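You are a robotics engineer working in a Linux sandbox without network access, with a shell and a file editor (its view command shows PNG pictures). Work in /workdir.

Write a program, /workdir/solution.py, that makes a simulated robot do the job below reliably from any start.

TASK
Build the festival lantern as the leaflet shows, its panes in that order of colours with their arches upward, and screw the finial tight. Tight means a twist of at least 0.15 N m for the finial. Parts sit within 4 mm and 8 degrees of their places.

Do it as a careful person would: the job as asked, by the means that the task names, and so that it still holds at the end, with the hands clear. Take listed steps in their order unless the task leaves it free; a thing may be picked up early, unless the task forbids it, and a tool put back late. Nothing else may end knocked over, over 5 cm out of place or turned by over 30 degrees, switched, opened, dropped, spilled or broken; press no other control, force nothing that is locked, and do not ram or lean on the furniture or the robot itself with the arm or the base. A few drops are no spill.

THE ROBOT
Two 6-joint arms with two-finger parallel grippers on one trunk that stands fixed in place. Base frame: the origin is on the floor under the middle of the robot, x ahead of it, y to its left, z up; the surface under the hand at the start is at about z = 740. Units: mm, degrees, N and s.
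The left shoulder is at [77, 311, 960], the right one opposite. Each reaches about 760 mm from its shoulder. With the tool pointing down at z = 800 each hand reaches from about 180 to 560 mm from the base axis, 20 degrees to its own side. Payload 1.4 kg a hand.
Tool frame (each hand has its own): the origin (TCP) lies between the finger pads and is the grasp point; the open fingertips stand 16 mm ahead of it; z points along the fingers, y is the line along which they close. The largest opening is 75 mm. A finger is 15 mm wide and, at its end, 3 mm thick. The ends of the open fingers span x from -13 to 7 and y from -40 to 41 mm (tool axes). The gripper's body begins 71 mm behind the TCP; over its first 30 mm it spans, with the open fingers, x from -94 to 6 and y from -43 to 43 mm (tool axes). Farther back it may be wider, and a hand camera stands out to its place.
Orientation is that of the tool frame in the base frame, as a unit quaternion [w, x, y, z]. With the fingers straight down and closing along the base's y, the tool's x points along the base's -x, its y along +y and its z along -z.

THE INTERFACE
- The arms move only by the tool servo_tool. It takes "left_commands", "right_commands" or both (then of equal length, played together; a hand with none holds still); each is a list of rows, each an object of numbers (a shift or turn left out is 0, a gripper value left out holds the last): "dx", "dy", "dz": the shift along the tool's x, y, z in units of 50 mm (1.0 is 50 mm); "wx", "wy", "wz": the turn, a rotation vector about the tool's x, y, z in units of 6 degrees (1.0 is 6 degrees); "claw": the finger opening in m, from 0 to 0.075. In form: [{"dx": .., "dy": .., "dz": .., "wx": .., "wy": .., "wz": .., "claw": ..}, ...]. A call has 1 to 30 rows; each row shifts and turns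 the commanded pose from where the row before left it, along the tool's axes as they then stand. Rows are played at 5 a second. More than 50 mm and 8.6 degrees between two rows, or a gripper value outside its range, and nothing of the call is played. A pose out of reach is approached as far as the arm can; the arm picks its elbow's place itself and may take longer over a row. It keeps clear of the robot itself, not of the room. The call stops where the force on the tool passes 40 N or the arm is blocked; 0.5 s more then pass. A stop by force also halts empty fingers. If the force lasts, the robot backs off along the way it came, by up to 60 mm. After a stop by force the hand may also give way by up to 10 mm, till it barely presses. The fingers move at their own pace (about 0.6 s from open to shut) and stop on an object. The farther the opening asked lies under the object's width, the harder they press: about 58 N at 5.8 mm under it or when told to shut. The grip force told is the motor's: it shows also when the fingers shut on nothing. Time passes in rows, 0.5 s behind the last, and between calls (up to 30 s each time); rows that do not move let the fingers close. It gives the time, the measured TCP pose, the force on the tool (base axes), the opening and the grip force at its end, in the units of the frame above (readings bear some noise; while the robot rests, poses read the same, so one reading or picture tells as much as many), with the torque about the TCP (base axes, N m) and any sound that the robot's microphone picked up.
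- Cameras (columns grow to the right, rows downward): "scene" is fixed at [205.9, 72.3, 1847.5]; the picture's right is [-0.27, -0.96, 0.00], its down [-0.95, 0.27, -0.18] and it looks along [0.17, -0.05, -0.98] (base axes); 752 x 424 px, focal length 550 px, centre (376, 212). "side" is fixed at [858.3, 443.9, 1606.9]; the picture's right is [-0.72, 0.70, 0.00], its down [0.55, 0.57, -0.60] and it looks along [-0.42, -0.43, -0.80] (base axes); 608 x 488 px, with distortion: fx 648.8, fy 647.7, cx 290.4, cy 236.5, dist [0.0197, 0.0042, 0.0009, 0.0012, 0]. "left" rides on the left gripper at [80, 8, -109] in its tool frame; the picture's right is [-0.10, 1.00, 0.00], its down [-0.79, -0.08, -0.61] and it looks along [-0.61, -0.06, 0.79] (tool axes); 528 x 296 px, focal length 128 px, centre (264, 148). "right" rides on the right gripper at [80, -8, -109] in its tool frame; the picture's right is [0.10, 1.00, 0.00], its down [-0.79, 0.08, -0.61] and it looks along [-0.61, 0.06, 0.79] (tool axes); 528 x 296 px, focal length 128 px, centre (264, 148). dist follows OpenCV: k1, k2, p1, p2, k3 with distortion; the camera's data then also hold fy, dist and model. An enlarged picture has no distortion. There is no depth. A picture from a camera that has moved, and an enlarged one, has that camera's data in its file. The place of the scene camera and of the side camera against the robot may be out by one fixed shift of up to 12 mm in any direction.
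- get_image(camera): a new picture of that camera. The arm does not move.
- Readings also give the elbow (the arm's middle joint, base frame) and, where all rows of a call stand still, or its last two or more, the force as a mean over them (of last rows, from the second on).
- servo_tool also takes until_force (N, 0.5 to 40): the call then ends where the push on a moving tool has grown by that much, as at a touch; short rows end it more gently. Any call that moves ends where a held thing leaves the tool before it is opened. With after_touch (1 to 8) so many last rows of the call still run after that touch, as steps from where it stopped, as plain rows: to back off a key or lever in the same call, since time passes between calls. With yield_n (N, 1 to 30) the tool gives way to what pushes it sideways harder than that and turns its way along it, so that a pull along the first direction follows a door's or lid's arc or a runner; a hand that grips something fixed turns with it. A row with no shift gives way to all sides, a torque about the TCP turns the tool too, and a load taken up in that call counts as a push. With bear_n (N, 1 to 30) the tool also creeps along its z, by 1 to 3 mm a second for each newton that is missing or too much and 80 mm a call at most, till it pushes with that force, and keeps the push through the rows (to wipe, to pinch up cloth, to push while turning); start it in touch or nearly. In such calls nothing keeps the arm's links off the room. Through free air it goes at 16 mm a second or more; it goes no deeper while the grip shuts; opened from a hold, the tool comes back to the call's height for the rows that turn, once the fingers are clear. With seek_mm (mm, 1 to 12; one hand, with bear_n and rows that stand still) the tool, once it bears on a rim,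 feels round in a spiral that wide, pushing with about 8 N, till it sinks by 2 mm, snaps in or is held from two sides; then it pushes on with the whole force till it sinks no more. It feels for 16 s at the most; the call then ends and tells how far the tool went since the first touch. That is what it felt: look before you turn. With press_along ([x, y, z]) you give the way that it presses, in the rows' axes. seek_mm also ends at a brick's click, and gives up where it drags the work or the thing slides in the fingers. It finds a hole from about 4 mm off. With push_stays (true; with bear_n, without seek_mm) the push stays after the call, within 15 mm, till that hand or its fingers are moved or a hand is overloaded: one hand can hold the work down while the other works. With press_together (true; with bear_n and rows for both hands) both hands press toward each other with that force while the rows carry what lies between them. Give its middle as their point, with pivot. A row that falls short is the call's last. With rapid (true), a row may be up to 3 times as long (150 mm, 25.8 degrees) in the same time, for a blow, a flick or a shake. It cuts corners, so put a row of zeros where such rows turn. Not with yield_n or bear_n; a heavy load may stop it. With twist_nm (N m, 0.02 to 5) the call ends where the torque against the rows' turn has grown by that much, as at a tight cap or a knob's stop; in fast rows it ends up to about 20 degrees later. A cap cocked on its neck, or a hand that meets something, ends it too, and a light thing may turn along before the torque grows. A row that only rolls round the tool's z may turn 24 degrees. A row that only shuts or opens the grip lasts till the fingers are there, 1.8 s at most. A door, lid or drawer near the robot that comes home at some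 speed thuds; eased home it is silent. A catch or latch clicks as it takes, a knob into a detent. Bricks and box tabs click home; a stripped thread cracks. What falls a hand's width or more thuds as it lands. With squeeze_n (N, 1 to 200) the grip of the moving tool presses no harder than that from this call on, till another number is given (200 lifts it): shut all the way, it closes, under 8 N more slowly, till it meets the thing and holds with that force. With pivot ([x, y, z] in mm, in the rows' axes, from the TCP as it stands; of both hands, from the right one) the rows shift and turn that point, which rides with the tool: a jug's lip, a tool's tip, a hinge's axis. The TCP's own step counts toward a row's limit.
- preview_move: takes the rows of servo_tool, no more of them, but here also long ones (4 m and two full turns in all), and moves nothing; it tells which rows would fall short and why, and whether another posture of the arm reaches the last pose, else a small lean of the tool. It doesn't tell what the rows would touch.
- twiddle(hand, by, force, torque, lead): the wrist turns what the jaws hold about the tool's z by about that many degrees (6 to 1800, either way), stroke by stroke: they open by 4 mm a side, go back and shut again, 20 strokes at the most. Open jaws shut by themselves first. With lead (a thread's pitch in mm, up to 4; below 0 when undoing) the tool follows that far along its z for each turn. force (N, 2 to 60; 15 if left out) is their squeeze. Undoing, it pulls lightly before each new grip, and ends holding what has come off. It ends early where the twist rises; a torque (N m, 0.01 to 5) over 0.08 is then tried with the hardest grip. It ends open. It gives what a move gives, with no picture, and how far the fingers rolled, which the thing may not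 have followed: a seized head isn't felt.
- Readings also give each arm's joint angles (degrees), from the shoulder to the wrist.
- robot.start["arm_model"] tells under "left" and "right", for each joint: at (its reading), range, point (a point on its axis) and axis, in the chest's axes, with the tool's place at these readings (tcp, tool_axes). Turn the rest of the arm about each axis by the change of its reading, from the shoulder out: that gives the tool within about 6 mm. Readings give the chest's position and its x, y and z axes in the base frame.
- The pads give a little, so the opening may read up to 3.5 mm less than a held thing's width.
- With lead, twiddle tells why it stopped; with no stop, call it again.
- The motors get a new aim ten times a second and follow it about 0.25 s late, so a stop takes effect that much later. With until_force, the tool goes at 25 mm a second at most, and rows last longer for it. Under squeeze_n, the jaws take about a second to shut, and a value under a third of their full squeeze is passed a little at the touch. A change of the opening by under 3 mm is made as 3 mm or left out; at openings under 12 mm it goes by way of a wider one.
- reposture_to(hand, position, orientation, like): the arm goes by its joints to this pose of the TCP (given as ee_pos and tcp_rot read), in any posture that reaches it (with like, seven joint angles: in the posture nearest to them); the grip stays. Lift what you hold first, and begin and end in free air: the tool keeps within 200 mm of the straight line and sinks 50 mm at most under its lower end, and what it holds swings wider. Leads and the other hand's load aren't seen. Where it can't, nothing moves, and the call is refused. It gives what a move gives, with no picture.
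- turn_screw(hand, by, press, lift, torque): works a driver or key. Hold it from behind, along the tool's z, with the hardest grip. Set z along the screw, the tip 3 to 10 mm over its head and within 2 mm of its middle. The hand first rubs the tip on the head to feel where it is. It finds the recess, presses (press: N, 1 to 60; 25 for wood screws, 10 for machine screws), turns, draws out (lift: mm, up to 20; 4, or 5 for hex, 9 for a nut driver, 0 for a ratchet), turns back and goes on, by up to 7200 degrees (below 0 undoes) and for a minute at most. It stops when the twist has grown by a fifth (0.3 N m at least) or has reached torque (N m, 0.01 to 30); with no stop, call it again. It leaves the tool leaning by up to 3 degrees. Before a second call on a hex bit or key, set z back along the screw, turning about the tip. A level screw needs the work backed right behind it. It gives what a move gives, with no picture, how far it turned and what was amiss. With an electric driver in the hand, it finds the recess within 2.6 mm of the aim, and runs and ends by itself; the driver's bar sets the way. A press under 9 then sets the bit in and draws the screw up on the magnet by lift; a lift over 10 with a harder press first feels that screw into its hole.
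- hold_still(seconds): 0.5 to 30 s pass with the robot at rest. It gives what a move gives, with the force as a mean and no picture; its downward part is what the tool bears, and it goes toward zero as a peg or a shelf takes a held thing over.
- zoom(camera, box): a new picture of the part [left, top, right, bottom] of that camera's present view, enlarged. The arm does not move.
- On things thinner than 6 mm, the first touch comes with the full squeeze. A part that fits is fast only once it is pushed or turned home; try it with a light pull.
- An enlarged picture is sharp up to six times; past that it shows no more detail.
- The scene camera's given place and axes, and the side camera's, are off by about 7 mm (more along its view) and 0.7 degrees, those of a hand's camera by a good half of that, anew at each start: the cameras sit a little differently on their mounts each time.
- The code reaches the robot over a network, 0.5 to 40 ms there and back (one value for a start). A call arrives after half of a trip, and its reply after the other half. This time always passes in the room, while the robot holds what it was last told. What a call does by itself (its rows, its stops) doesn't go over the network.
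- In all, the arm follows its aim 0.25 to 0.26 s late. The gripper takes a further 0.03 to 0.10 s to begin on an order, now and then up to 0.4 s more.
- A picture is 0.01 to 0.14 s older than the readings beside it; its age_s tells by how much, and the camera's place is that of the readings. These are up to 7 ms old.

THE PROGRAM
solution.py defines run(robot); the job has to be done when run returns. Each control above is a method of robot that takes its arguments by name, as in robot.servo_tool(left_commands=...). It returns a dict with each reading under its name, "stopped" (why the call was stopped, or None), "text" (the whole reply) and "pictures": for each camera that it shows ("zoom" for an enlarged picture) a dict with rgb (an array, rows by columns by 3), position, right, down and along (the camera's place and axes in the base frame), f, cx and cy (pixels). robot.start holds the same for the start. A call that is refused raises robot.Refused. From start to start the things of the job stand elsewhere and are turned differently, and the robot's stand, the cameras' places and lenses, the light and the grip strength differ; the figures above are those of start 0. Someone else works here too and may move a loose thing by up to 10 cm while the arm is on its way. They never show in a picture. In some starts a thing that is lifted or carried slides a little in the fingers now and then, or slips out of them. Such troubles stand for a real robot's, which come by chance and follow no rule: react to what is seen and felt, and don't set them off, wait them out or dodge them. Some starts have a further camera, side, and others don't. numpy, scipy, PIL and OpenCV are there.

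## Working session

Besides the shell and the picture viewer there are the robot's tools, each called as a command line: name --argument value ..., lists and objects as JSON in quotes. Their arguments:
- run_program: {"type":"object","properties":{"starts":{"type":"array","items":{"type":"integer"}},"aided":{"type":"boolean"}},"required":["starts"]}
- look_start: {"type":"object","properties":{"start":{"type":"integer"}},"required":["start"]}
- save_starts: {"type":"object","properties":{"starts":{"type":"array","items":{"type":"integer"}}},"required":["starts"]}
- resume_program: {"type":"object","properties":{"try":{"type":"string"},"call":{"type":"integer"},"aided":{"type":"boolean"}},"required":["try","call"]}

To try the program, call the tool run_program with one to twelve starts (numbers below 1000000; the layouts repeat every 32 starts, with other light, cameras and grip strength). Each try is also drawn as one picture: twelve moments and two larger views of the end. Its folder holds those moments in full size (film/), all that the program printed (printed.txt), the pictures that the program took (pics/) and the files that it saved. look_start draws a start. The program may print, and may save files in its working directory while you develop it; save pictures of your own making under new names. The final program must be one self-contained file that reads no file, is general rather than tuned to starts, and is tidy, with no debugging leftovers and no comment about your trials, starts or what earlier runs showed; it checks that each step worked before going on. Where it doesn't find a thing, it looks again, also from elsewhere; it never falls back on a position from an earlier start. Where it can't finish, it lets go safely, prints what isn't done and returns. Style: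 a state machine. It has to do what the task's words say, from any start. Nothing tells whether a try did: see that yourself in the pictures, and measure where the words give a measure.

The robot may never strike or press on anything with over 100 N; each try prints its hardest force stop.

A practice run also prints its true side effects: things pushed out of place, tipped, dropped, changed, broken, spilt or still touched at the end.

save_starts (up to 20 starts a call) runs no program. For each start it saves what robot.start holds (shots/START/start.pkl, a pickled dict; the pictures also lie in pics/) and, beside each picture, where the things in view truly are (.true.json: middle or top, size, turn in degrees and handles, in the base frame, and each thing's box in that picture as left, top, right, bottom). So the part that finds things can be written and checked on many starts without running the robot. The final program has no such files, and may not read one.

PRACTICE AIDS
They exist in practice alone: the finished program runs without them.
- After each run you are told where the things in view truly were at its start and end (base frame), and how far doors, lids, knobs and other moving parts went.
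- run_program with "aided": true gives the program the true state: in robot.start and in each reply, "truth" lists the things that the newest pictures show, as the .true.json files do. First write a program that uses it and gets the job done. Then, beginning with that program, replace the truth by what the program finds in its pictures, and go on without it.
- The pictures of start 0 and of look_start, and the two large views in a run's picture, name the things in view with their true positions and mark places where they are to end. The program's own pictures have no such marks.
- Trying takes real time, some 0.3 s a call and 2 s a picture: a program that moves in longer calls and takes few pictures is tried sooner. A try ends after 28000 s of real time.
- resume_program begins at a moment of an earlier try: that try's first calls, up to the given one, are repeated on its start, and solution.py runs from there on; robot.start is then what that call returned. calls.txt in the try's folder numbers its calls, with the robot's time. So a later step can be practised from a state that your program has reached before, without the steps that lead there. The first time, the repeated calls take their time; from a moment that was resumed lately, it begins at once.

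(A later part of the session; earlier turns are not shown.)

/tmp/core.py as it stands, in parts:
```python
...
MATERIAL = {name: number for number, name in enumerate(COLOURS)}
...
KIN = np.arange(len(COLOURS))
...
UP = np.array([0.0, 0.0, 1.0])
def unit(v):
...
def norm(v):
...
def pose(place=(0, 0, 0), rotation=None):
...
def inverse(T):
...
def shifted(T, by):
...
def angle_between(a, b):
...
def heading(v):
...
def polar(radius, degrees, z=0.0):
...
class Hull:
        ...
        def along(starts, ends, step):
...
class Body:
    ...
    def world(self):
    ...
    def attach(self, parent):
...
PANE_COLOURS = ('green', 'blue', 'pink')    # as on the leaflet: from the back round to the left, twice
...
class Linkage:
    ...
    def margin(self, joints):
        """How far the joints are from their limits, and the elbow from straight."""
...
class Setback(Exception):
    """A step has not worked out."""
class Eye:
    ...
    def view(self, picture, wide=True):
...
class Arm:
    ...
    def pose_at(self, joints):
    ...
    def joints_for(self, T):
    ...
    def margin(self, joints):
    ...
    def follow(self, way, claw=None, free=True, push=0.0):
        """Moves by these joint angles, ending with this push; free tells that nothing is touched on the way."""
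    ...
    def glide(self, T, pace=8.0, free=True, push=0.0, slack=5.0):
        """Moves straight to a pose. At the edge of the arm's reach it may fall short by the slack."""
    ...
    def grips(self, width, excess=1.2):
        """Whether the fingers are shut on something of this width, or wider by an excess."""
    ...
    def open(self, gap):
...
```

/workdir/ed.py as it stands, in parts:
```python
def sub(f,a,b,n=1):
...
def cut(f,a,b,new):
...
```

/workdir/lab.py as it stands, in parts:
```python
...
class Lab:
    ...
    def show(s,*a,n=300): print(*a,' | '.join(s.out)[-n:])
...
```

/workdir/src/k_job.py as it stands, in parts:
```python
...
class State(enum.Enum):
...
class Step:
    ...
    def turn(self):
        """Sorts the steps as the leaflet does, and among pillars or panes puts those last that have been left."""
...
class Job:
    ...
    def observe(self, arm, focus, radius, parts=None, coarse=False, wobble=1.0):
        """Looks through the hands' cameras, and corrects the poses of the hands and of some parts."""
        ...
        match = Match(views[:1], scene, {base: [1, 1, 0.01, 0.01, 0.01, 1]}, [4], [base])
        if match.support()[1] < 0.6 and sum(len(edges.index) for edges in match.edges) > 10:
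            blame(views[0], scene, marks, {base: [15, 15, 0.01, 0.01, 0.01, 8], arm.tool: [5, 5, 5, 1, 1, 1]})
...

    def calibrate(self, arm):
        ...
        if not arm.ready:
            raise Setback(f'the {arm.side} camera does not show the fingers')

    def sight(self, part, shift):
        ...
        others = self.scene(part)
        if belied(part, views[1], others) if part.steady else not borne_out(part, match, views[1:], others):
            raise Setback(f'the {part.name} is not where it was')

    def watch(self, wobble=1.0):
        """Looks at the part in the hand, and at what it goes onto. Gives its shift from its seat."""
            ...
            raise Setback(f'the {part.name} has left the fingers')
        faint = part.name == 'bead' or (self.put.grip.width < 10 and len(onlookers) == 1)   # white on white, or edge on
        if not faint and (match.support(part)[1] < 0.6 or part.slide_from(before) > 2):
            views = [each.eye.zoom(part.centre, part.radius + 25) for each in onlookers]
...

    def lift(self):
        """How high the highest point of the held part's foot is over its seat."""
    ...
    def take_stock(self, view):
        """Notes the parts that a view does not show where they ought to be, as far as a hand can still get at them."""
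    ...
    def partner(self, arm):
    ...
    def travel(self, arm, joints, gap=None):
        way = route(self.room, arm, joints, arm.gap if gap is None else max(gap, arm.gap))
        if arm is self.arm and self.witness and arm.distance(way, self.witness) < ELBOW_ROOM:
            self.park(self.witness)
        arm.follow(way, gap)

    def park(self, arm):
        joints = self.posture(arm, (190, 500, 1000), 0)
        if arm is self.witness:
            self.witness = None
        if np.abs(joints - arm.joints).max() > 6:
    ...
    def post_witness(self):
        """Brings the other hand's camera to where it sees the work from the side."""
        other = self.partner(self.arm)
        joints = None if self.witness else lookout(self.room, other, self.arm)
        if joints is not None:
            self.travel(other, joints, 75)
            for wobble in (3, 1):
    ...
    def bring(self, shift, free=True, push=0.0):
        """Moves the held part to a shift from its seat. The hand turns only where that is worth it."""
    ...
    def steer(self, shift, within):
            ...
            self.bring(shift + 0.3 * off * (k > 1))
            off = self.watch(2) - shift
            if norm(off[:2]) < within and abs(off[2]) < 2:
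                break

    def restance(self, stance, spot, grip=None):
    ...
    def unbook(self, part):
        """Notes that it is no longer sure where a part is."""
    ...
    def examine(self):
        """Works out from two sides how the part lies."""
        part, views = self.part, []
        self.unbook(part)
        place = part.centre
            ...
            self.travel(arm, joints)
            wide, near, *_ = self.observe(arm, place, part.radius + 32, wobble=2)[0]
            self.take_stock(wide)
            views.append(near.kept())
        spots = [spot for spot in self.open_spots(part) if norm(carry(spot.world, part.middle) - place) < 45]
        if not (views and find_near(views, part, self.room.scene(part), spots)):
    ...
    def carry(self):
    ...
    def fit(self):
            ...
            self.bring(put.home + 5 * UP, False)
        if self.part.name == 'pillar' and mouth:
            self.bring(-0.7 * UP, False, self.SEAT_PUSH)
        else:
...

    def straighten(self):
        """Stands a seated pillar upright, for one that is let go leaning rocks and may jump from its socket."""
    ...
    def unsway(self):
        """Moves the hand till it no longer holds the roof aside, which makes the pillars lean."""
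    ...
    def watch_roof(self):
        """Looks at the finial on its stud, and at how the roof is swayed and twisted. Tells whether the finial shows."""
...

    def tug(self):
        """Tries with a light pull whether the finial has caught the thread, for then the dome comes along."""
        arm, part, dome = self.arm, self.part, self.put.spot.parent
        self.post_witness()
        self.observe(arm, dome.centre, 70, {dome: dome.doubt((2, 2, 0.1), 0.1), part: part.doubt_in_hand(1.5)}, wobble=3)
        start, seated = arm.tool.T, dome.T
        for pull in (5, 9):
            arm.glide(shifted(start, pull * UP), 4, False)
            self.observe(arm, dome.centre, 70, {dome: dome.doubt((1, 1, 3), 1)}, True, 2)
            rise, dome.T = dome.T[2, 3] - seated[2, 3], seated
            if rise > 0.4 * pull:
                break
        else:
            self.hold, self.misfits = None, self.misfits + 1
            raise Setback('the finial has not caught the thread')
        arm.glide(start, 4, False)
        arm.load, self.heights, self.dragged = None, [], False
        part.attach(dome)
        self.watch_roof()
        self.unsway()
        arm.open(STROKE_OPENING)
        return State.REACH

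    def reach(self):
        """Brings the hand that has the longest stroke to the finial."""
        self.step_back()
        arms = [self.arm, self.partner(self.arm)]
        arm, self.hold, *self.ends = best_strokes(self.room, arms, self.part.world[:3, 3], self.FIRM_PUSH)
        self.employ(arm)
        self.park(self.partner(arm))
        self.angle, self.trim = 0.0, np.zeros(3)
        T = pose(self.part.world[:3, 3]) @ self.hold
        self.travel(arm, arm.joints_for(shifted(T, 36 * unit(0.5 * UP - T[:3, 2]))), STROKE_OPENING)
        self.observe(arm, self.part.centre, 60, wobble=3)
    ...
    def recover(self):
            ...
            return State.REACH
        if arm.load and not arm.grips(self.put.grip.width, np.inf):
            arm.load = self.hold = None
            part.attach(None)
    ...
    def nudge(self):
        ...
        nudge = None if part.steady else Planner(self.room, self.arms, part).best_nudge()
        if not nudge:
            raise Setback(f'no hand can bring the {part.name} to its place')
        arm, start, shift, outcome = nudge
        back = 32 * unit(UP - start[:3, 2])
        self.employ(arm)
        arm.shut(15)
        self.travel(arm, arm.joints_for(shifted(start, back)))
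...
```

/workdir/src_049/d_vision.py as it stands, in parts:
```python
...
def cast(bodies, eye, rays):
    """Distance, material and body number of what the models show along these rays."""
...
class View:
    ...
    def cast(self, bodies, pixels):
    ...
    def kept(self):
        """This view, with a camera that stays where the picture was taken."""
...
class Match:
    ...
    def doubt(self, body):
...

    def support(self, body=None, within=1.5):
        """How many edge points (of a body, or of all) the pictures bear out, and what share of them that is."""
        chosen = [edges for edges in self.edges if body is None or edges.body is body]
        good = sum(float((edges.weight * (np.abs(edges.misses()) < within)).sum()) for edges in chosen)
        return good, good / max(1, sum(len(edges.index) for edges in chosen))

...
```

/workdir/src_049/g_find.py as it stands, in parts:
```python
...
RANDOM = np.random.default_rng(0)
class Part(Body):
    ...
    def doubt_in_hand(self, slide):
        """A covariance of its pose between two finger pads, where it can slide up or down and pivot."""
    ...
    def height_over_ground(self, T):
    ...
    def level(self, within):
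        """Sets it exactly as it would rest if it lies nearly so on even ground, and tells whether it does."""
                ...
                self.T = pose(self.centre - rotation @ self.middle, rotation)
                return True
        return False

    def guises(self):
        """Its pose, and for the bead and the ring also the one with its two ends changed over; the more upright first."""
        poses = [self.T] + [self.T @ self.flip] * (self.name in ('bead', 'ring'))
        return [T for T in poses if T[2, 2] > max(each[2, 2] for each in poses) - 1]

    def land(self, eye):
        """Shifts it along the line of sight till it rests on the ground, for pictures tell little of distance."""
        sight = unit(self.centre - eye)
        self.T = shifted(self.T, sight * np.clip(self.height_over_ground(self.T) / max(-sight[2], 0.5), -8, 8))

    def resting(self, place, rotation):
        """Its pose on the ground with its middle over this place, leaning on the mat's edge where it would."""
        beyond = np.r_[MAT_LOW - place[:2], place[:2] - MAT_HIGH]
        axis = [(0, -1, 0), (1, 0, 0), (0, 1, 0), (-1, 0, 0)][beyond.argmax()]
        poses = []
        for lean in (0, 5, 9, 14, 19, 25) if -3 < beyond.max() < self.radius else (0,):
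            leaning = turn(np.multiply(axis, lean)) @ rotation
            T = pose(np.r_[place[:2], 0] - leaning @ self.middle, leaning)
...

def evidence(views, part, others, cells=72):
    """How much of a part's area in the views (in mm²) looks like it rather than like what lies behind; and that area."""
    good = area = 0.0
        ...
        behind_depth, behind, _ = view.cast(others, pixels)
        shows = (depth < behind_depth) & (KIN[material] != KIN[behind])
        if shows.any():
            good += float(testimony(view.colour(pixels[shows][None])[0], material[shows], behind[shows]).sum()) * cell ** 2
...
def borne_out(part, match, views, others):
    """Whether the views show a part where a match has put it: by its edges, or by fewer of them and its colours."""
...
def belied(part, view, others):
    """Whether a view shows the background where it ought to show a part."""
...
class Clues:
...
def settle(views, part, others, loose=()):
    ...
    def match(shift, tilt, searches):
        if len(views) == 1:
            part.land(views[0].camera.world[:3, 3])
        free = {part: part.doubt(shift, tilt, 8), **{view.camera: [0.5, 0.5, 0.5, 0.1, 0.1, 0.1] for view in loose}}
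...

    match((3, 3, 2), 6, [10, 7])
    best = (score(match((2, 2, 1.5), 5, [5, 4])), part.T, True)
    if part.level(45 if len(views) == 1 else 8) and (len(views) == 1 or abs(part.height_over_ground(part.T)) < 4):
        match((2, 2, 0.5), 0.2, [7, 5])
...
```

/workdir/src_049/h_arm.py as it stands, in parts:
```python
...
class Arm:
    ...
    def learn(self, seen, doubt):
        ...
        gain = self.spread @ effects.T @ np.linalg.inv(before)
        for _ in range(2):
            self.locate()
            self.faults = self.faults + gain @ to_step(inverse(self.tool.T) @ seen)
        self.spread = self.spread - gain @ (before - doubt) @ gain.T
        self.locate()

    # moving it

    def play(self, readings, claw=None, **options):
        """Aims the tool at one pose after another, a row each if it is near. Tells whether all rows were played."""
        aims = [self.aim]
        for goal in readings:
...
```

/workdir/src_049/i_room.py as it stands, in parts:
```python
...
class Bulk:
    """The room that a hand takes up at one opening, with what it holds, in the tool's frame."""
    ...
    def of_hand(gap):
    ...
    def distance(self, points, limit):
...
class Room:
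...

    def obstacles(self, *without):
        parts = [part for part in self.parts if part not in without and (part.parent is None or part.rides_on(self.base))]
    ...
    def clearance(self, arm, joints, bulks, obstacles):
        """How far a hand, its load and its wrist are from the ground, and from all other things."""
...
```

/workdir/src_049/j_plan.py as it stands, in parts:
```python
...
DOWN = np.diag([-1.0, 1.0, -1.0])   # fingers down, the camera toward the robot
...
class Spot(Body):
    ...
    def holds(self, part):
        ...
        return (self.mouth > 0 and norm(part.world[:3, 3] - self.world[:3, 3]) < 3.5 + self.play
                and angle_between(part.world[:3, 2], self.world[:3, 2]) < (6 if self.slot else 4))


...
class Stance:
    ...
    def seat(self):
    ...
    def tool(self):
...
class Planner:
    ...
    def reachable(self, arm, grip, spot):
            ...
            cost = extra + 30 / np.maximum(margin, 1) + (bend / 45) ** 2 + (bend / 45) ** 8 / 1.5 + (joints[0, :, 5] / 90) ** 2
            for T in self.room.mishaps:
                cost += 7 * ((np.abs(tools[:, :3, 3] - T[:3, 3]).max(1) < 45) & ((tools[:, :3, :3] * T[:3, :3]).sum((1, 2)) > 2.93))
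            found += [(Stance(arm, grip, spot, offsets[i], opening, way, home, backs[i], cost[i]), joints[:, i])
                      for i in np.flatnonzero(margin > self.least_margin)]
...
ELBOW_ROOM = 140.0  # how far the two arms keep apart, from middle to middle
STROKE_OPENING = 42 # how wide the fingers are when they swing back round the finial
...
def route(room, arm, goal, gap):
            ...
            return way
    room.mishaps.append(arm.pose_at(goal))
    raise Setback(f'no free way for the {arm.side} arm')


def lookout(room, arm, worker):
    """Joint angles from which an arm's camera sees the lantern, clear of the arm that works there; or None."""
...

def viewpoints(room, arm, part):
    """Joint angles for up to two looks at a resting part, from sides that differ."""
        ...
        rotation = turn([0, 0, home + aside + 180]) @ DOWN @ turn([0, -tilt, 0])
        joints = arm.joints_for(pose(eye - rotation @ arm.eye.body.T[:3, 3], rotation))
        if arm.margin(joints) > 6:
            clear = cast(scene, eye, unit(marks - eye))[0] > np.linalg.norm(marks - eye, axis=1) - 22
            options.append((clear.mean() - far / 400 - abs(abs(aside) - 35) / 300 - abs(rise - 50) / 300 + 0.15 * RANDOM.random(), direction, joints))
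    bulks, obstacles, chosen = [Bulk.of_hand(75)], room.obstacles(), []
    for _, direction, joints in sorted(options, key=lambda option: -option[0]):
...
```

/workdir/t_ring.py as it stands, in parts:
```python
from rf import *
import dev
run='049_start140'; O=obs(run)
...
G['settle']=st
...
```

```bash
cd /workdir && python3 seg.py 049_start134 1560 1640 'ring \[|dome \[' | cut -c1-170 | head -80
```

```text
1561 obs397 r tcp [-227.7 -259 10.2] sup 241/.67
1561 bead [-221.7 -253.6 -8.9] ax[.01 .06] moved [-.01 -.04 0 -.01 -.01 0] sup 53/.53
1562 play r n3 tcp [-227.7 -258.1 9.7] err [-5.2 3.2 -.68] 3.5 F [-3.5 -.40 3.9] gap 40.4 g0
1564 obs398 r tcp [-227.8 -258.2 9.8] sup 247/.67
1564 bead [-221.7 -253.7 -8.9] ax[.01 .07] moved [.04 -.03 -.01 0 -.01 0] sup 53/.56
1565 play r n6 claw 0 {'squeeze_n': 30} tcp [-220.2 -261.3 10] err [2.5 .08 -.22] 1.2 F [-.50 .40 1] gap 23.6 g31
1566 play r n2 tcp [-218.9 -262 12.4] err [-2.2 1.4 -1.4] 2.4 F [-2 .30 -.70] gap 23.6 g30.8
1567 play r n5 tcp [-210.5 -263.8 30.9] err [6.2 -.98 .47] .21 F [.10 -.20 -.40] gap 23.6 g30.9
1569 obs399 r tcp [-209.9 -263.9 30.6] sup 229/.69
1569 bead [-206.8 -258.2 11.6] ax[-2.5 1.3] moved [-.01 .10 -.20 -.01 .03 0] sup 48/.66
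1569 STATE carry bead sb0 rt2953
1570 play r n22 tcp [.57 -4.6 239.4] err [6.3 .26 -2.2] .52 F [1.1 1.2 .70] gap 23.6 g30.8
1573 obs400 r tcp [.62 -5.8 239] sup 303/.86
1573 bead [5.6 -1.4 219.9] ax[-.28 -.17] moved [.06 0 .02 -.01 -.47 0] sup 24/.94
1573 STATE fit bead sb0 rt2961
1574 play r n6 tcp [-1.9 -7.2 222.7] err [7.1 -1.8 -2.4] .49 F [1.3 .70 0] gap 23.6 g31.1
1577 obs401 r tcp [-1.9 -7.1 222.6] sup 398/.76
1577 bead [3.1 -2.8 203.5] ax[-.23 -.10] moved [-.03 .01 .01 0 .09 0] sup 22/.77
1578 play r n3 tcp [-3.4 -5.5 223.7] err [7.5 -1.8 -2] .27 F [1.2 1.7 .20] gap 23.6 g30.9
1581 obs402 r tcp [-2.8 -6.7 223.8] sup 401/.79
1581 bead [2.2 -2.4 204.8] ax[-.43 -.14] moved [-.01 0 0 -.01 .03 0] sup 22/.83
1582 play r n2 tcp [-4.1 -5.1 224.4] err [7.2 -1.4 -1.3] .34 F [.70 1 -.70] gap 23.6 g30.8
1585 obs403 r tcp [-4.1 -5.1 224.5] sup 405/.80
1585 bead [.93 -.78 205.5] ax[-.55 -.23] moved [.01 .01 .02 -.01 -.12 0] sup 22/.82
1586 play r n2 tcp [-4.5 -5 224.3] err [7.5 -1.6 -1.2] .32 F [1.4 .40 0] gap 23.6 g31
1589 obs404 r tcp [-4.5 -5.1 224.6] sup 412/.80
1589 bead [.48 -.79 205.6] ax[-.50 -.17] moved [-.01 0 0 0 .05 0] sup 22/.82
1590 play r n3 tcp [-4.8 -4.4 218.8] err [7.5 -1.1 .81] .29 F [.50 .30 -.30] gap 23.6 g30.5
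1593 obs405 r tcp [-4.5 -4.4 219] sup 445/.79
1593 bead [.42 -.07 200.1] ax[-.66 -.28] moved [-.10 .03 .04 0 .01 0] sup 26/.64
1594 play r n7 tcp [-4.1 -4.2 201.3] err [7.8 -.70 1.8] .18 F [.50 -.20 .40] gap 23.6 g31
1597 obs406 r tcp [-4.5 -3.8 201.6] sup 486/.69
1597 bead [.23 .45 182.5] ax[-.03 .25] moved [-.27 .03 -.12 .01 .92 0] sup 25/.55
1597 SETBACK fit the bead does not go home
1597 STATE recover bead sb1 rt2992
1598 play r n6 tcp [-2.9 -3.7 224.6] err [8 -.96 .32] .15 F [-1.2 -1.6 -1.1] gap 23.6 g31.2
1599 play r n5 tcp [-2.4 -3.3 240.2] err [7.8 -.73 -.03] .25 F [1.6 .40 .30] gap 23.6 g30.6
1599 STATE plan bead sb1 rt2996
1599 take r at [-222 -254 -9] tilt40 w25.2 c3 q[-1 14 157 -6 53 -65] | put r at [-1 -1 180] tilt41 w25.2 c12.5 q[38 37 70 34 102 14]
1599 STATE carry bead sb1 rt2996
1600 play r n7 tcp [-4.2 -6.2 239.4] err [7.6 -3.1 -2.2] .33 F [1.1 .40 .30] gap 23.6 g31.1
1603 obs407 r tcp [-3.9 -6.6 239.3] sup 274/.83
1603 bead [2.4 -4.1 220.4] ax[-1.5 -.37] moved [.17 -.01 .17 0 -1.1 0] sup 8/.54
1603 STATE fit bead sb1 rt3001
1604 play r n6 tcp [-5 -2.8 223] err [7.3 -2.3 -.52] .25 F [-1.3 -1.5 -.60] gap 23.6 g30.9
1607 obs408 r tcp [-4.7 -2.6 223.1] sup 369/.78
1607 bead [1.3 -.26 204.2] ax[-.94 -.12] moved [-.02 .01 -.02 0 .02 0] sup 8/.49
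1608 play r n2 tcp [-5.3 -2.6 224.1] err [8 -1.9 -1.9] .30 F [1 .80 0] gap 23.6 g30.7
1611 obs409 r tcp [-5.4 -2.6 223.7] sup 363/.77
1611 bead [.66 -.29 204.8] ax[-1 -.11] moved [.01 .01 .02 0 -.12 0] sup 8/.48
1612 play r n2 tcp [-5.8 -1.8 225.2] err [8 -1.2 -.55] .26 F [-.50 -.10 -.40] gap 23.6 g30.9
1615 obs410 r tcp [-5.9 -1.2 225.6] sup 349/.78
1615 bead [.23 1.2 206.8] ax[-1.3 -.21] moved [.01 .02 .02 .01 -.17 0] sup 8/.50
1616 play r n2 tcp [-6.9 -2.9 223.2] err [7.4 -2.3 -2.2] .48 F [1.1 1.2 -.10] gap 23.6 g30.7
1619 obs411 r tcp [-7.3 -2.8 222.7] sup 368/.78
1619 bead [-1.4 -.50 203.8] ax[-.72 .04] moved [-.06 .01 -.03 .01 .27 0] sup 10/.52
1620 play r n2 tcp [-6.5 -2.2 223.4] err [7.9 -1.3 .21] .21 F [-.20 -.30 -1.1] gap 23.6 g30.4
1623 obs412 r tcp [-6.3 -2.5 223.7] sup 355/.77
1623 bead [-.30 -.20 204.8] ax[-.95 -.14] moved [.01 0 .02 0 -.13 0] sup 8/.46
1624 play r n3 tcp [-5.6 -2.8 218] err [8.4 -1.5 -.11] .21 F [.50 .50 .50] gap 23.6 g30.4
1627 obs413 r tcp [-5.9 -2.4 217.9] sup 386/.75
1627 bead [.16 -.06 199.1] ax[-1.2 -.25] moved [0 .01 .03 .01 -.03 0] sup 10/.44
1628 play r n6 tcp [-6.2 -3.7 199.2] err [7.6 -1.8 -.82] .37 F [1 .70 -.70] gap 23.6 g30.8
1631 obs414 r tcp [-6.5 -3.4 199.1] sup 476/.69
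1631 bead [-.53 -1 180.2] ax[-1.2 -.27] moved [-.08 0 -.03 .01 .02 0] sup 14/.40
1631 STATE release bead sb1 rt3042
1632 play r n3 claw 41.2 tcp [-6.6 -3.2 198.9] err [7.5 -1.6 -1] .37 F [-.10 .70 1.1] gap 41.7 g0
1633 play r n5 tcp [-15.2 -8.4 228.2] err [8.8 -2.3 -2.3] .30 F [-.70 0 -.40] gap 41.7 g.10
1633 STATE check bead sb1 rt3048
1636 obs415 r tcp [-14.8 -9.6 227.9] sup 410/.70
1636 bead [-.93 -1.6 179.1] ax[-1 -.07] moved [.48 -.27 -.60 -.38 .06 -.02] sup 17/.60
1639 obs416 r tcp [-14.8 -9.5 228.1] sup 414/.69
1639 bead [-1.4 -1.6 179.7] ax[-.97 -.45] moved [-.25 -.09 -.04 0 -.01 0] sup 21/.53
1639 STATE choose bead sb1 rt3053
1639 STATE plan finial sb0 rt3053
1639 STATE examine finial sb0 rt3053
1640 play r n13 tcp [-109.6 -94.3 103.2] err [-2.1 .25 3.9] .14 F [.60 -.20 .70] gap 41.7 g0
```

```bash
cd /workdir && cat > e1.py <<'E'
from ed import *
# finding
cut('g_find.py','    def land(self, eye):','    def resting(','''    def land(self, eye):
        """Shifts it along the line of sight till it rests on the ground, for one picture tells little of distance."""
        sight = unit(self.centre - eye)
        self.T = shifted(self.T, sight * self.height_over_ground(self.T) / max(-sight[2], 0.5))

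    def hang_by_its_end(self):
        """Lets it slide down in the hand till only its thin upper end is between the fingers."""
        hand = self.parent.world
        slide = carry(self.world, self.skin)[:, 2].max() - carry(hand, [0.8, 0, 16])[2] - 18
        self.T = inverse(hand) @ shifted(self.world, -slide * UP)

''')
sub('g_find.py','''def evidence(views, part, others, cells=72):
    """How much of a part's area in the views (in mm²) looks like it rather than like what lies behind; and that area."""''',
'''def evidence(views, part, others, cells=72, against=None):
    """How much of a part's area in the views (in mm²) looks like it rather than like what lies behind; and that area.

    If a material is given, only the area counts that has this material behind it.
    """''')
sub('g_find.py','''        shows = (depth < behind_depth) & (KIN[material] != KIN[behind])
''','''        shows = (depth < behind_depth) & (behind == MATERIAL[against] if against else KIN[material] != KIN[behind])
''')
sub('g_find.py','''        return True
    good, area = evidence(views, part, others)
    return match''','''        return True
    if part.name == 'bead':     # it may not stand out from the white leaflet, but on its stud it hides the gilt collar
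        good, area = evidence(views, part, others, against='gilt')
        if good > 0.2 * max(area, 50.0):
            return True
    good, area = evidence(views, part, others)
    return match''')
sub('g_find.py','''        if len(views) == 1:
            part.land(''','''        if grounded:
            part.land(''')
sub('g_find.py','''    match((3, 3, 2), 6, [10, 7])
''','''    grounded = len(views) == 1 and part.height_over_ground(part.T) < 4
    match((3, 3, 2), 6, [10, 7])
''')
sub('g_find.py','part.level(45 if len(views) == 1 else 8) and (len(views) == 1 or abs','part.level(45 if grounded else 8) and (grounded or abs')
sub('d_vision.py','''    def support(self, body=None, within=1.5):''','''    def count(self, body=None):
        """How many edge points (of a body, or of all) ought to show."""
        return sum(len(edges.index) for edges in self.edges if body in (None, edges.body))

    def support(self, body=None, within=1.5):''')
sub('d_vision.py','''        chosen = [edges for edges in self.edges if body is None or edges.body is body]
''','''        chosen = [edges for edges in self.edges if body in (None, edges.body)]
''')
sub('d_vision.py','max(1, sum(len(edges.index) for edges in chosen))','max(1, self.count(body))')
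# planning
sub('j_plan.py','''                and angle_between(part.world[:3, 2], self.world[:3, 2]) < (6 if self.slot else 4))
''','''                and angle_between(part.world[:3, 2], self.world[:3, 2]) < (6 if part.name in PANE_COLOURS else 4))

    def edge_on_from(self, eye):
        """Whether it is a slot whose pane would show only its edge from a place."""
        return self.slot and abs(unit(eye - self.world[:3, 3]) @ self.world[:3, 0]) < 0.2
''')
sub('j_plan.py','''            for T in self.room.mishaps:
                cost += 7 * ((np.abs(tools[:, :3, 3] - T[:3, 3]).max(1) < 45) & ((tools[:, :3, :3] * T[:3, :3]).sum((1, 2)) > 2.93))
''','''            cost += 7 * self.room.mishaps_near(tools)
''')
sub('i_room.py','''    def obstacles(self, *without):''','''    def mishaps_near(self, tools):
        """How often something has gone wrong with a hand in about this pose, or in each of many."""
        return sum((np.abs(tools[..., :3, 3] - T[:3, 3]).max(-1) < 45) & ((tools[..., :3, :3] * T[:3, :3]).sum((-2, -1)) > 2.93)
                   for T in self.mishaps)

    def obstacles(self, *without):''')
cut('j_plan.py','def lookout(','def viewpoints(','''def lookout(room, arm, worker, spot):
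    """Joint angles from which an arm's camera sees a spot in the lantern, clear of the arm that works there; or None."""
    home = heading(carry(arm.foot, arm.linkage.root))
    bulks, obstacles = [Bulk.of_hand(75)], room.obstacles()
    for far, aside, tilt in itertools.product((320, 370, 430), (15, 0, 30, 45, 60, -15), (25, 15, 35)):
        azimuth = home - aside * arm.outward
        eye, rotation = polar(far, azimuth, 260), turn([0, 0, azimuth + 180]) @ DOWN @ turn([0, -tilt, 0])
        joints = arm.joints_for(pose(eye - rotation @ arm.eye.body.T[:3, 3], rotation))
        if (arm.margin(joints) > 5 and not spot.edge_on_from(eye) and arm.distance([joints], worker) > ELBOW_ROOM + 30
                and min(room.clearance(arm, joints, bulks, obstacles)) > 20):
            return joints
    return None


''')
sub('j_plan.py','''        joints = arm.joints_for(pose(eye - rotation @ arm.eye.body.T[:3, 3], rotation))
        if arm.margin(joints) > 6:
            clear = cast(scene, eye, unit(marks - eye))[0] > np.linalg.norm(marks - eye, axis=1) - 22
            options.append((clear.mean() - far / 400 - abs(abs(aside) - 35) / 300 - abs(rise - 50) / 300 + 0.15 * RANDOM.random(), direction, joints))
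''','''        tool = pose(eye - rotation @ arm.eye.body.T[:3, 3], rotation)
        joints = arm.joints_for(tool)
        if arm.margin(joints) > 6:
            clear = cast(scene, eye, unit(marks - eye))[0] > np.linalg.norm(marks - eye, axis=1) - 22
            cost = far / 400 + (abs(abs(aside) - 35) + abs(rise - 50)) / 300 + room.mishaps_near(tool) / 2
            options.append((clear.mean() - cost + 0.15 * RANDOM.random(), direction, joints))
''')
sub('j_plan.py','''    room.mishaps.append(arm.pose_at(goal))
    raise Setback''','''    raise Setback''')
# the job
sub('k_job.py','sum(len(edges.index) for edges in match.edges) > 10','match.count() > 10')
sub('k_job.py','''        if belied(part, views[1], others) if part.steady else not borne_out(part, match, views[1:], others):
            raise''','''        glimpsed = shift <= 1 and match.support(part)[1] > 0.2     # so near, the fingers hide and shade it
        if belied(part, views[1], others) if part.steady else not (glimpsed or borne_out(part, match, views[1:], others)):
            raise''')
sub('k_job.py','''        faint = part.name == 'bead' or (self.put.grip.width < 10 and len(onlookers) == 1)   # white on white, or edge on
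''','''        edge_on = part.name in PANE_COLOURS and self.put.grip.width < 10 and len(onlookers) == 1
        faint = edge_on or part.name == 'bead' or match.count(part) < 12
''')
sub('k_job.py','''        way = route(self.room, arm, joints, arm.gap if gap is None else max(gap, arm.gap))
        if arm is self.arm and self.witness and arm.distance(way, self.witness) < ELBOW_ROOM:
            self.park(self.witness)
        arm.follow(way, gap)
''','''        try:
            way = route(self.room, arm, joints, arm.gap if gap is None else max(gap, arm.gap))
            if arm is self.arm and self.witness and arm.distance(way, self.witness) < ELBOW_ROOM:
                self.park(self.witness)
            arm.follow(way, gap)
        except Setback:
            self.room.mishaps.append(arm.pose_at(joints))
            raise
''')
sub('k_job.py','''        other = self.partner(self.arm)
        joints = None if self.witness else lookout(self.room, other, self.arm)
        if joints is not None:
            self.travel''','''        other, spot = self.partner(self.arm), self.put.spot
        posted = self.witness and not spot.edge_on_from(other.eye.body.world[:3, 3])
        joints = None if posted else lookout(self.room, other, self.arm, spot)
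        if joints is not None:
            self.witness = None
            self.travel''')
sub('k_job.py','''            off = self.watch(2) - shift
            if norm(off[:2]) < within and abs(off[2]) < 2:
                break''','''            off = self.watch(2) - shift
            landed = not self.put.spot.mouth and shift[2] + off[2] < 0.5    # the finial would now drag the dome along
            if landed or (norm(off[:2]) < within and abs(off[2]) < 2):
                break''')
sub('k_job.py','''        part, views = self.part, []
        self.unbook(part)''','''        part, views, from_aside = self.part, [], []
        self.unbook(part)''')
sub('k_job.py','''            wide, near, *_ = self.observe(arm, place, part.radius + 32, wobble=2)[0]
            self.take_stock(wide)
            views.append(near.kept())
''','''            wide, near, *from_aside = self.observe(arm, place, part.radius + 32, wobble=2)[0]
            self.take_stock(wide)
            views.append(near.kept())
        views += [view.kept() for view in from_aside]
''')
cut('k_job.py','''        if self.part.name == 'pillar' and mouth:
            self.bring(-0.7''','    def straighten(','''        for _ in range(2):
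            if self.part.name == 'pillar' and mouth:
                self.bring(-0.7 * UP, False, self.SEAT_PUSH)
            else:
                self.bring(put.home - 1.8 * UP * (put.seat[2, 3] < 50), False)
            if leans or not mouth or self.lift() < 2.8:
                return State.RELEASE
        self.misfits += 1
        raise Setback(f'the {self.part.name} does not go home')

''')
cut('k_job.py','    def tug(self):','    def reach(self):','''    def tug(self):
        """Tries with a light pull whether the finial has caught the thread, for then the dome comes along."""
        def dome_off_its_seat():
            self.observe(arm, dome.centre, 70, {dome: dome.doubt((1, 1, 3), 1)}, True, 2)
            return (dome.world - dome.parent.world @ seated)[:3, 3]

        arm, part, dome = self.arm, self.part, self.put.spot.parent
        self.post_witness()
        self.observe(arm, dome.centre, 70, {dome: dome.doubt((2, 2, 0.1), 0.1), part: part.doubt_in_hand(1.5)}, wobble=3)
        start, seated = arm.tool.T, dome.T
        for pull in (3.5, 6, 9):
            arm.glide(shifted(start, pull * UP), 4, False)
            off = dome_off_its_seat()
            if off[2] > max(2, 0.4 * pull):
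                break
            dome.T = seated
        else:
            self.hold, self.misfits = None, self.misfits + 1
            raise Setback('the finial has not caught the thread')
        for _ in range(4):
            arm.glide(shifted(arm.tool.T, -off), 4, False)
            dome.T = seated
            off = dome_off_its_seat()
            if off[2] < 2:
                break
        arm.load, dome.T, self.heights, self.dragged = None, seated, [], False
        part.attach(dome)
        self.watch_roof()
        self.unsway()
        arm.open(STROKE_OPENING)
        return State.REACH

''')
sub('k_job.py','''        if arm.load and not arm.grips(self.put.grip.width, np.inf):
            arm.load = self.hold = None''','''        if arm.load and arm.grips(0, self.put.grip.width - 4.5):
            self.put = dataclasses.replace(self.put, grip=dataclasses.replace(self.put.grip, width=arm.gap + 1))
            self.misfits += 2
            part.hang_by_its_end()
            self.watch()
        if arm.load and not arm.grips(self.put.grip.width, np.inf):
            arm.load = self.hold = None''')
sub('k_job.py','''        if not nudge:
            raise Setback(f'no hand can bring''','''        if not nudge:
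            self.misfits += 1
            if self.misfits % 2 == 0 and not part.steady:   # perhaps something else has been taken for it
                self.blanks = [part.centre] * 2
                return State.SEARCH
            raise Setback(f'no hand can bring''')
E
python3 e1.py && ./build.sh && grep -n "lookout\|def grips" src/*.py t_dry.py | head
```

```text
2913 solution.py
src/h_arm.py:263:    def grips(self, width, excess=1.2):
src/j_plan.py:26:def grips_for(name):
src/j_plan.py:379:def lookout(room, arm, worker, spot):
src/k_job.py:236:        joints = None if posted else lookout(self.room, other, self.arm, spot)
```

```bash
cd /workdir && ls -t *.py | head -50 | tr '\n' ' '; echo
```

```text
solution.py e1.py t_tug.py t_ring.py t_bead.py lean.py rel2.py t_dry.py t_tips.py t_far.py dev.py t_bal.py devlog.py solution_045_dev.py t_surv.py aft.py t_bel2.py x7.py t_cal.py fs.py t_lean.py t1.py ck.py tr.py rf.py t_plan.py st.py x6.py t_near.py t_bel.py t_drop.py t_find.py h4.py h3.py h2.py h1.py x5.py lab.py rel.py ov.py seg.py t_stroke.py t_k.py x4.py x3.py ed.py a017.py x2.py a016b.py a016.py 
```

```bash
cd /workdir && cat rel2.py; cat x7.py | head -50; cat x6.py | head -40; export OMP_NUM_THREADS=1 OPENBLAS_NUM_THREADS=1; python3 rel2.py 2>&1 | tail -30 | cut -c1-200
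```

```text
import sys,re,glob,pickle,numpy as np
np.set_printoptions(precision=1,suppress=True,linewidth=220)
def vec(s): return np.array([float(x) for x in s.split()])
rows=[]
for run in sys.argv[1:]:
  for d in sorted(glob.glob(f'/workdir/runs/{run}_*')):
    try: O={o['n']:o for o in pickle.load(open(d+'/obs.pkl','rb')) if o['n']>0}
    except Exception as e: continue
    L=open(d+'/log.txt').read().split('\n'); st=None; last=None; n=0; nobs=0
    for i,l in enumerate(L):
        if 'STATE ' in l: st=l.split('STATE ')[1].split(); nobs=0
        m=re.search(r' obs(\d+) ',l)
        if m: n=int(m[1]); nobs+=1
        if 'pillar [' in l and ' moved ' in l: part=l
        m=re.search(r'play (\w) n\d+ claw (\S+) .*tcp \[(.*?)\] err \[(.*?)\].* F \[(.*?)\] M \[(.*?)\] gap (\S+) g(\S+)',l)
        if m:
            if st and st[0]=='release' and m[2]!='None' and st[1]=='pillar' and nobs:
                o=O[n]; R=o['tool'][:3,:3]; p=vec(re.search(r'pillar \[(.*?)\]',part)[1]); ax=vec(re.search(r'ax\[(.*?)\]',part)[1])
                jump=(vec(m[4])-vec(last[4]))
                j=next(k for k in range(i,len(L)) if 'STATE check' in L[k]); k=next(k for k in range(j+1,len(L)) if 'STATE ' in L[k] or k==len(L)-1)
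                blk='\n'.join(L[i-1:k+1]); bad='SETBACK' in blk or 'DOUBTFUL' in blk or 'thud' in blk
                t=o['truth']; t=(t['things'] if isinstance(t,dict) else t) if t else []
                tl=re.search(r'tilt (\d+)',part)
                rows.append(dict(id=d[-12:]+' '+l[1:5],side=m[1],p=p,ax=ax,tilt=np.degrees(np.arccos(-R[2,2])),yz=R[2,1],h=o['tool'][2,3]-p[2],jump=jump,jt=jump@R,F=vec(last[5]),Ft=vec(last[5])@R,bad=bad,g=float(last[8]),gap=float(last[7]),tt=int(tl[1]) if tl else -1,nobs=nobs,rel=(p+[0,0,74]-o['tool'][:3,3])@R))
            last=m
pickle.dump(rows,open('/tmp/rel.pkl','wb'))
print(len(rows),sum(r['bad'] for r in rows))
for r in rows:
    if r['bad']: print(r['id'],r['side'],r['p'].round(),'ax',r['ax'],'tt',r['tt'],f"tilt{r['tilt']:.0f} h{r['h']:.0f} jump",r['jump'],'tool',r['jt'],'F',r['F'],r['g'],r['gap'],r['nobs'],r['rel'])
for k in ('jump','jt','F','ax','rel'):
    a=np.array([r[k] for r in rows if r['p'][2]>10]); print(k,np.percentile(a,[2,10,50,90,98],axis=0).T.round(1).tolist())
print(sum(r['side']=='r' for r in rows), sum(r['p'][2]<10 for r in rows), np.bincount([r['tt']+1 for r in rows]))
# dev only: the far panes on a bare base
def experiment(job):
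    job.survey()
    job.steps = [s for s in job.steps if s.name in PANE_COLOURS and abs(wrap(heading(s.spot.T[:3, 3]))) < 65]
    _BUDGET[0] = 420
    job.run(State.CHOOSE)
# dev only: drops parts on purpose, to practise picking them up again
import re as _re
_SAB = dict(done=set(), rng=None)
_carry0, _choose0 = Job.carry, Job.choose
def _sab_carry(self):
    step, arm, rng = self.step, self.arm, _SAB['rng']
    if id(step) not in _SAB['done'] and self.put.spot is step.spot:
        _SAB['done'].add(id(step))
        if rng.random() < _SAB['p'].get(step.turn[0], 0):
            put = self.put = self.restance(self.put, self.put.spot, self.holding())
            way = route(self.room, arm, arm.joints_for(shifted(put.tool, put.way[-1])), arm.gap)
            if self.witness and arm.distance(way, self.witness) < ELBOW_ROOM: self.park(self.witness)
            k = int(rng.integers(1, max(2, min(15, len(way) * 2 // 3))))
            arm.follow(way[:k]); log('SABOTAGE', _pdesc(self.part))
            arm.play([arm.aim] * 3, arm.gap + 25); arm.play([arm.aim] * 3, 0)
            raise Setback('dropped on purpose')
    return _carry0(self)
def _sab_choose(self):
    if self.step and self.setbacks > 9 and not self.step.part and not (self.arm and self.arm.load):
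        used = [s.part for s in self.steps]; p = sorted((p for p in self.room.parts if p.name == self.step.name and p not in used), key=lambda p: p.steady)[0]
        log('SKIP', _pdesc(p)); self.step.part = p; self.setbacks = 0; self.doubtful = []
        if p.name not in PANE_COLOURS + ('pillar',): return State.FINISH
    r = _choose0(self)
    return State.FINISH if self.step and self.step.turn[0] > max(_SAB['p']) else r
Job.carry, Job.choose = _sab_carry, _sab_choose
_recover0 = Job.recover
def _sab_recover(self):
    r = _recover0(self)
    return State.CHOOSE if self.setbacks > 9 and r in (State.SEARCH, State.EXAMINE) else r
Job.recover = _sab_recover
def experiment(job):
    m = _re.search(r'start(\d+)', _os.getcwd()); n = int(m.group(1)) if m else int(abs(job.robot.start['left_ee_pos'][0] * 10))
    _SAB['rng'] = np.random.default_rng(n); _SAB['p'] = [{0: .5, 1: .5, 2: .6}, {3: .6}, {4: .7, 5: .7, 6: .7, 7: .7}][n % 3]; _BUDGET[0] = _X6
    log('MODE', _os.getcwd(), n, _SAB['p']); job.run()
0 0
Traceback (most recent call last):
  File "/workdir/rel2.py", line 31, in <module>
    a=np.array([r[k] for r in rows if r['p'][2]>10]); print(k,np.percentile(a,[2,10,50,90,98],axis=0).T.round(1).tolist())
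                                                              ~~~~~~~~~~~~~^^^^^^^^^^^^^^^^^^^^^^^^^^
IndexError: index -1 is out of bounds for axis 0 with size 0
```

```bash
cd /workdir && export OMP_NUM_THREADS=1 OPENBLAS_NUM_THREADS=1; python3 rel2.py 045 048 049 2>&1 | tail -22 | cut -c1-220; grep -a -n "STATE release pillar" runs/049_start130/log.txt | tail -3; python3 seg.py 049_start135 615 640 'ring \[|dome \[' | cut -c1-170 | head -40
```

```text
219 4
/045_start96  383 l [-57. -33.  16.] ax [0.  0.1] tt 0 tilt40 h80 jump [-0.1  0.3  0.2] tool [ 0.1  0.1 -0.3] F [-1.2  0.   6.6] 28.4 13.8 1 [ 1.  -0.2  6.7]
/045_start96  831 r [ 61. -19.  16.] ax [-2.  -1.1] tt 2 tilt73 h72 jump [ -5.6  -3.7 -12. ] tool [13.4 -2.  -2.7] F [0.2 0.4 1.5] 27.8 14.1 7 [-6.   0.6 14.1]
049_start130  318 r [58. 33. 16.] ax [-0.1  0.1] tt 0 tilt41 h80 jump [-0.7 -0.7 -1.4] tool [ 1.6 -0.4  0.5] F [-0.9 -0.5  3.7] 27.8 14.0 3 [ 0.8 -0.1  7. ]
049_start135 1006 r [-58.  34.  16.] ax [-0.3  0.1] tt 1 tilt72 h81 jump [-2.9 -1.3 -5.8] tool [ 6.4 -0.2 -1.3] F [-0.8 -0.3  3.8] 28.9 14.0 2 [ 2.7 -0.1 13.1]
jump [[-6.8, -5.4, -2.6, -0.3, 0.4], [-2.6, -1.6, 1.2, 3.4, 4.8], [-12.0, -7.5, -3.4, -0.5, 1.2]]
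jt [[-1.5, 0.2, 4.7, 9.9, 13.7], [-1.1, -0.6, -0.0, 0.7, 1.1], [-2.1, -0.8, -0.0, 1.3, 2.4]]
F [[-2.5, -1.6, -0.6, 0.7, 1.3], [-1.5, -1.0, 0.1, 1.3, 1.8], [1.4, 2.3, 4.2, 6.6, 8.5]]
ax [[-0.7, -0.5, -0.2, -0.0, 0.1], [-0.3, -0.1, 0.1, 0.4, 0.6]]
rel [[-12.7, -0.7, 0.4, 1.6, 3.6], [-0.4, -0.3, -0.0, 0.2, 0.4], [4.3, 5.1, 5.8, 6.9, 13.8]]
59 0 [  0 188  28   3]
619:[ 635  688.7] STATE release pillar sb6.0 rt1254
681:[ 703  749.1] STATE release pillar sb1.0 rt1361
754:[ 785  811.4] STATE release pillar sb0 rt1474
615 obs164 l tcp [48.5 .56 116.8] sup 1654/.80
615 green [75.8 .55 33.8] ax[-17.9 .62] | E [.36 .02 .63] tilt 18 moved [-.07 .03 -.07 .11 .07 .01] sup 67/.77
616 play l n6 tcp [30.4 .30 114.9] err [-.69 .28 -1.4] .42 F [1.5 -.30 -.30] gap 3.2 g33.7
619 obs165 l tcp [30.4 -.01 114.4] sup 1669/.76
619 green [57.1 .82 31.6] ax[-17.6 -.08] | E [-.10 -.23 .49] tilt 18 moved [.17 -.58 .36 -.52 -.13 .12] sup 112/.77
620 play l n2 tcp [31.4 -.82 114.6] err [.30 -.03 .98] .16 F [-1.7 .40 1.2] gap 3.2 g33.7
623 obs166 l tcp [31.4 -.78 115.5] sup 1695/.76
623 green [58.1 -.08 32.7] ax[-17.6 .04] | E [-.08 -.04 .64] tilt 18 moved [.10 .08 -.01 .09 -.08 .01] sup 106/.72
624 play l n6 claw 0 {'squeeze_n': 3} tcp [31.6 -1.3 115.2] err [.51 -.53 .69] .26 F [-1 .50 .30] gap 4 g6
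625 play l n4 tcp [31.4 -1.6 107.3] err [.51 -.88 1.4] .37 F [-1.2 .50 .90] gap 4 g6.2
628 obs167 l tcp [31.3 -1.5 107.6] sup 1656/.75
628 green [58.2 -.70 24.8] ax[-17.7 .01] | E [-.11 .31 .64] tilt 18 moved [-.23 -.20 -.04 -.10 .17 .25] sup 100/.71
629 play l n7 tcp [48.6 -3.5 108] err [-6.4 -2.6 .94] 2.1 F [-2.8 2.5 1.3] gap 5.8 g6.8
630 play l n4 tcp [52.7 -3 104.7] err [-5.2 -3.4 3.5] 1.6 F [-2.2 -.20 1.7] gap 6.1 g6.5
630 STATE release green sb0 rt1201
631 play l n3 claw 18 tcp [56.5 -1.8 104] err [-1.4 -2.2 2.8] .43 F [-1.1 .60 -.60] gap 18.4 g.10
632 play l n5 tcp [52.6 9.7 132.8] err [0 -.96 -1.6] .34 F [-.10 -1 -.60] gap 18.4 g.10
632 STATE check green sb0 rt1206
635 obs168 l tcp [51.5 7.6 131.4] sup 1077/.53
635 green [59.7 2.1 15.2] ax[-4.6 -1.2] | E [2.3 -.76 -.99] tilt 3 moved [-2 -2.3 -.98 -1.1 4.5 2.4] sup 56/.59
638 obs169 l tcp [51.5 7.9 131.6] sup 1102/.54
638 green [56.7 1.2 16.1] ax[-2.8 .04] | E [.63 -.78 .09] tilt 3 moved [-.20 .24 .01 .10 2.7 .21] sup 79/.74
638 DOUBTFUL ['pillar [-57.7 -32.2 15.9] ax[-.05 -.03] | E [-57.7 31.7 -.08] tilt 0', 'pillar [-1.4 67.3 16] ax[-.15 .01] | E [-57.5 32.3 .04] tilt 0', 'pillar [-58 33.8 
638 STATE choose green sb0 rt1212
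638 STATE examine green sb0 rt1212
640 play l n44 tcp [-327.8 590 252.4] err [1.9 .08 .34] .38 F [.20 .60 1.1] gap 18.4 g.10
```

```bash
cd /workdir && export OMP_NUM_THREADS=1 OPENBLAS_NUM_THREADS=1; python3 t_ring.py | tail -4; cat t_dry.py | head -50; cat ck.py
```

```text
c[  52.3 -203.8   25.9] ax[ 0.18 -0.17 -0.97] -> 11859 [  56.1 -209.2   12. ] [-0.  0. -1.] False
c[  55.8 -207.8   16.1] ax[ 0.02  0.12 -0.99] -> 10614 [  55.9 -208.9   14.2] [-0.  0. -1.] True
c[  54.8 -209.5    7. ] ax[-0.01  0.01  1.  ] -> 10573 [  56.  -209.1    0.7] [ 0. -0.  1.] True
True [  56.14 -209.23    0.02] False
"""dry run of choose/plan with teleporting parts"""
import sys; sys.path.insert(0,'/workdir')
from ck import *
np.set_printoptions(precision=0,suppress=True,linewidth=200)
def sd(s):
    T=s.tool; return f'{s.arm.side[0]} {s.seat[:3,3].round()} t{angle_between(T[:3,2],-UP):.0f} w{s.grip.width} c{s.cost:.0f}'
def dry(a):
    o,run,o0,perm=a
    j=loadck(sorted(glob.glob(f'/workdir/runs/{run}/ck*choose*'))[0]); d=np.array([o[0]-o0[0],o[1]-o0[1],0.])
    for arm in j.arms: arm.board=shifted(arm.board,d); arm.locate()
    j.room.walls=Room(j.arms[0].board,j.room.leaflet.T).walls; j.room.mishaps=[]
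    panes=[p for p in j.room.parts if p.name in PANE_COLOURS]
    if perm:
        for p,k in zip(panes,perm): j.room.parts[j.room.parts.index(p)]=Part(PANE_COLOURS[k],p.T,True)
    for p in j.room.parts: p.known=True
    out=[f'=== {o} {run} {perm}']; state=State.CHOOSE
    for _ in range(90):
        if state is State.CHOOSE: state=j.choose()
        elif state is State.PLAN:
            t=time.time(); state=j.plan()
            if state is State.CHOOSE: out.append(f'  delay {j.step.name} {j.step.spot.T[:2,3]}')
        elif state is State.FETCH:
            p=j.part; j.unbook(p); put=j.put; arm=put.arm; rr=''
            try:
                arm.joints=arm.joints_for(shifted(j.take.tool,j.take.way[-1])); arm.load=p; p.parent=arm.tool; p.T=inverse(j.take.grip.T)
                rr=len(route(j.room,arm,arm.joints_for(shifted(put.tool,put.way[-1])),j.take.grip.width))
            except Setback as e: rr='NO ROUTE'
            arm.load=None; p.parent=None; p.T=put.seat; p.known=True; p.steady=put.spot.mouth>0 or put.spot is j.step.spot; p.attach(put.spot.parent); arm.locate()
            for s in j.steps:
                if s.spot is put.spot: s.part=p
            if put.spot is not j.step.spot or rr=='NO ROUTE' or put.cost+j.take.cost>45 or j.step.delays:
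                out.append(f'{p.name}: {sd(j.take)} -> {sd(put)} rows {rr} {time.time()-t:.0f}s'+('' if put.spot is j.step.spot else ' REST'))
            state=State.CHOOSE
        else: break
    out.append(f'END {state} missing {[s.name for s in j.steps if not s.part]}')
    return '\n'.join(out)
if __name__=='__main__':
    from multiprocessing import Pool
    jobs=eval(sys.argv[1])
    for r in Pool(2).imap(dry,jobs): print(r,flush=True)
from rf import *
import io,zlib
def _pset(s, d): Part.__init__(s, d['name']); s.__dict__.update(d)
Part.__setstate__=_pset
def loadck(f):
    u=type('U',(pickle.Unpickler,),dict(persistent_load=lambda s,p:None if p=='ROBOT' else globals()[p],find_class=lambda s,m,n: globals()[n] if n in globals() and m in('solution','__main__') else pickle.Unpickler.find_class(s,m,n)))(io.BytesIO(zlib.decompress(open(f,'rb').read())))
    return u.load()[0]
def anyck(run): return loadck(sorted(glob.glob(f'/workdir/runs/{run}/ck*'))[1])
```

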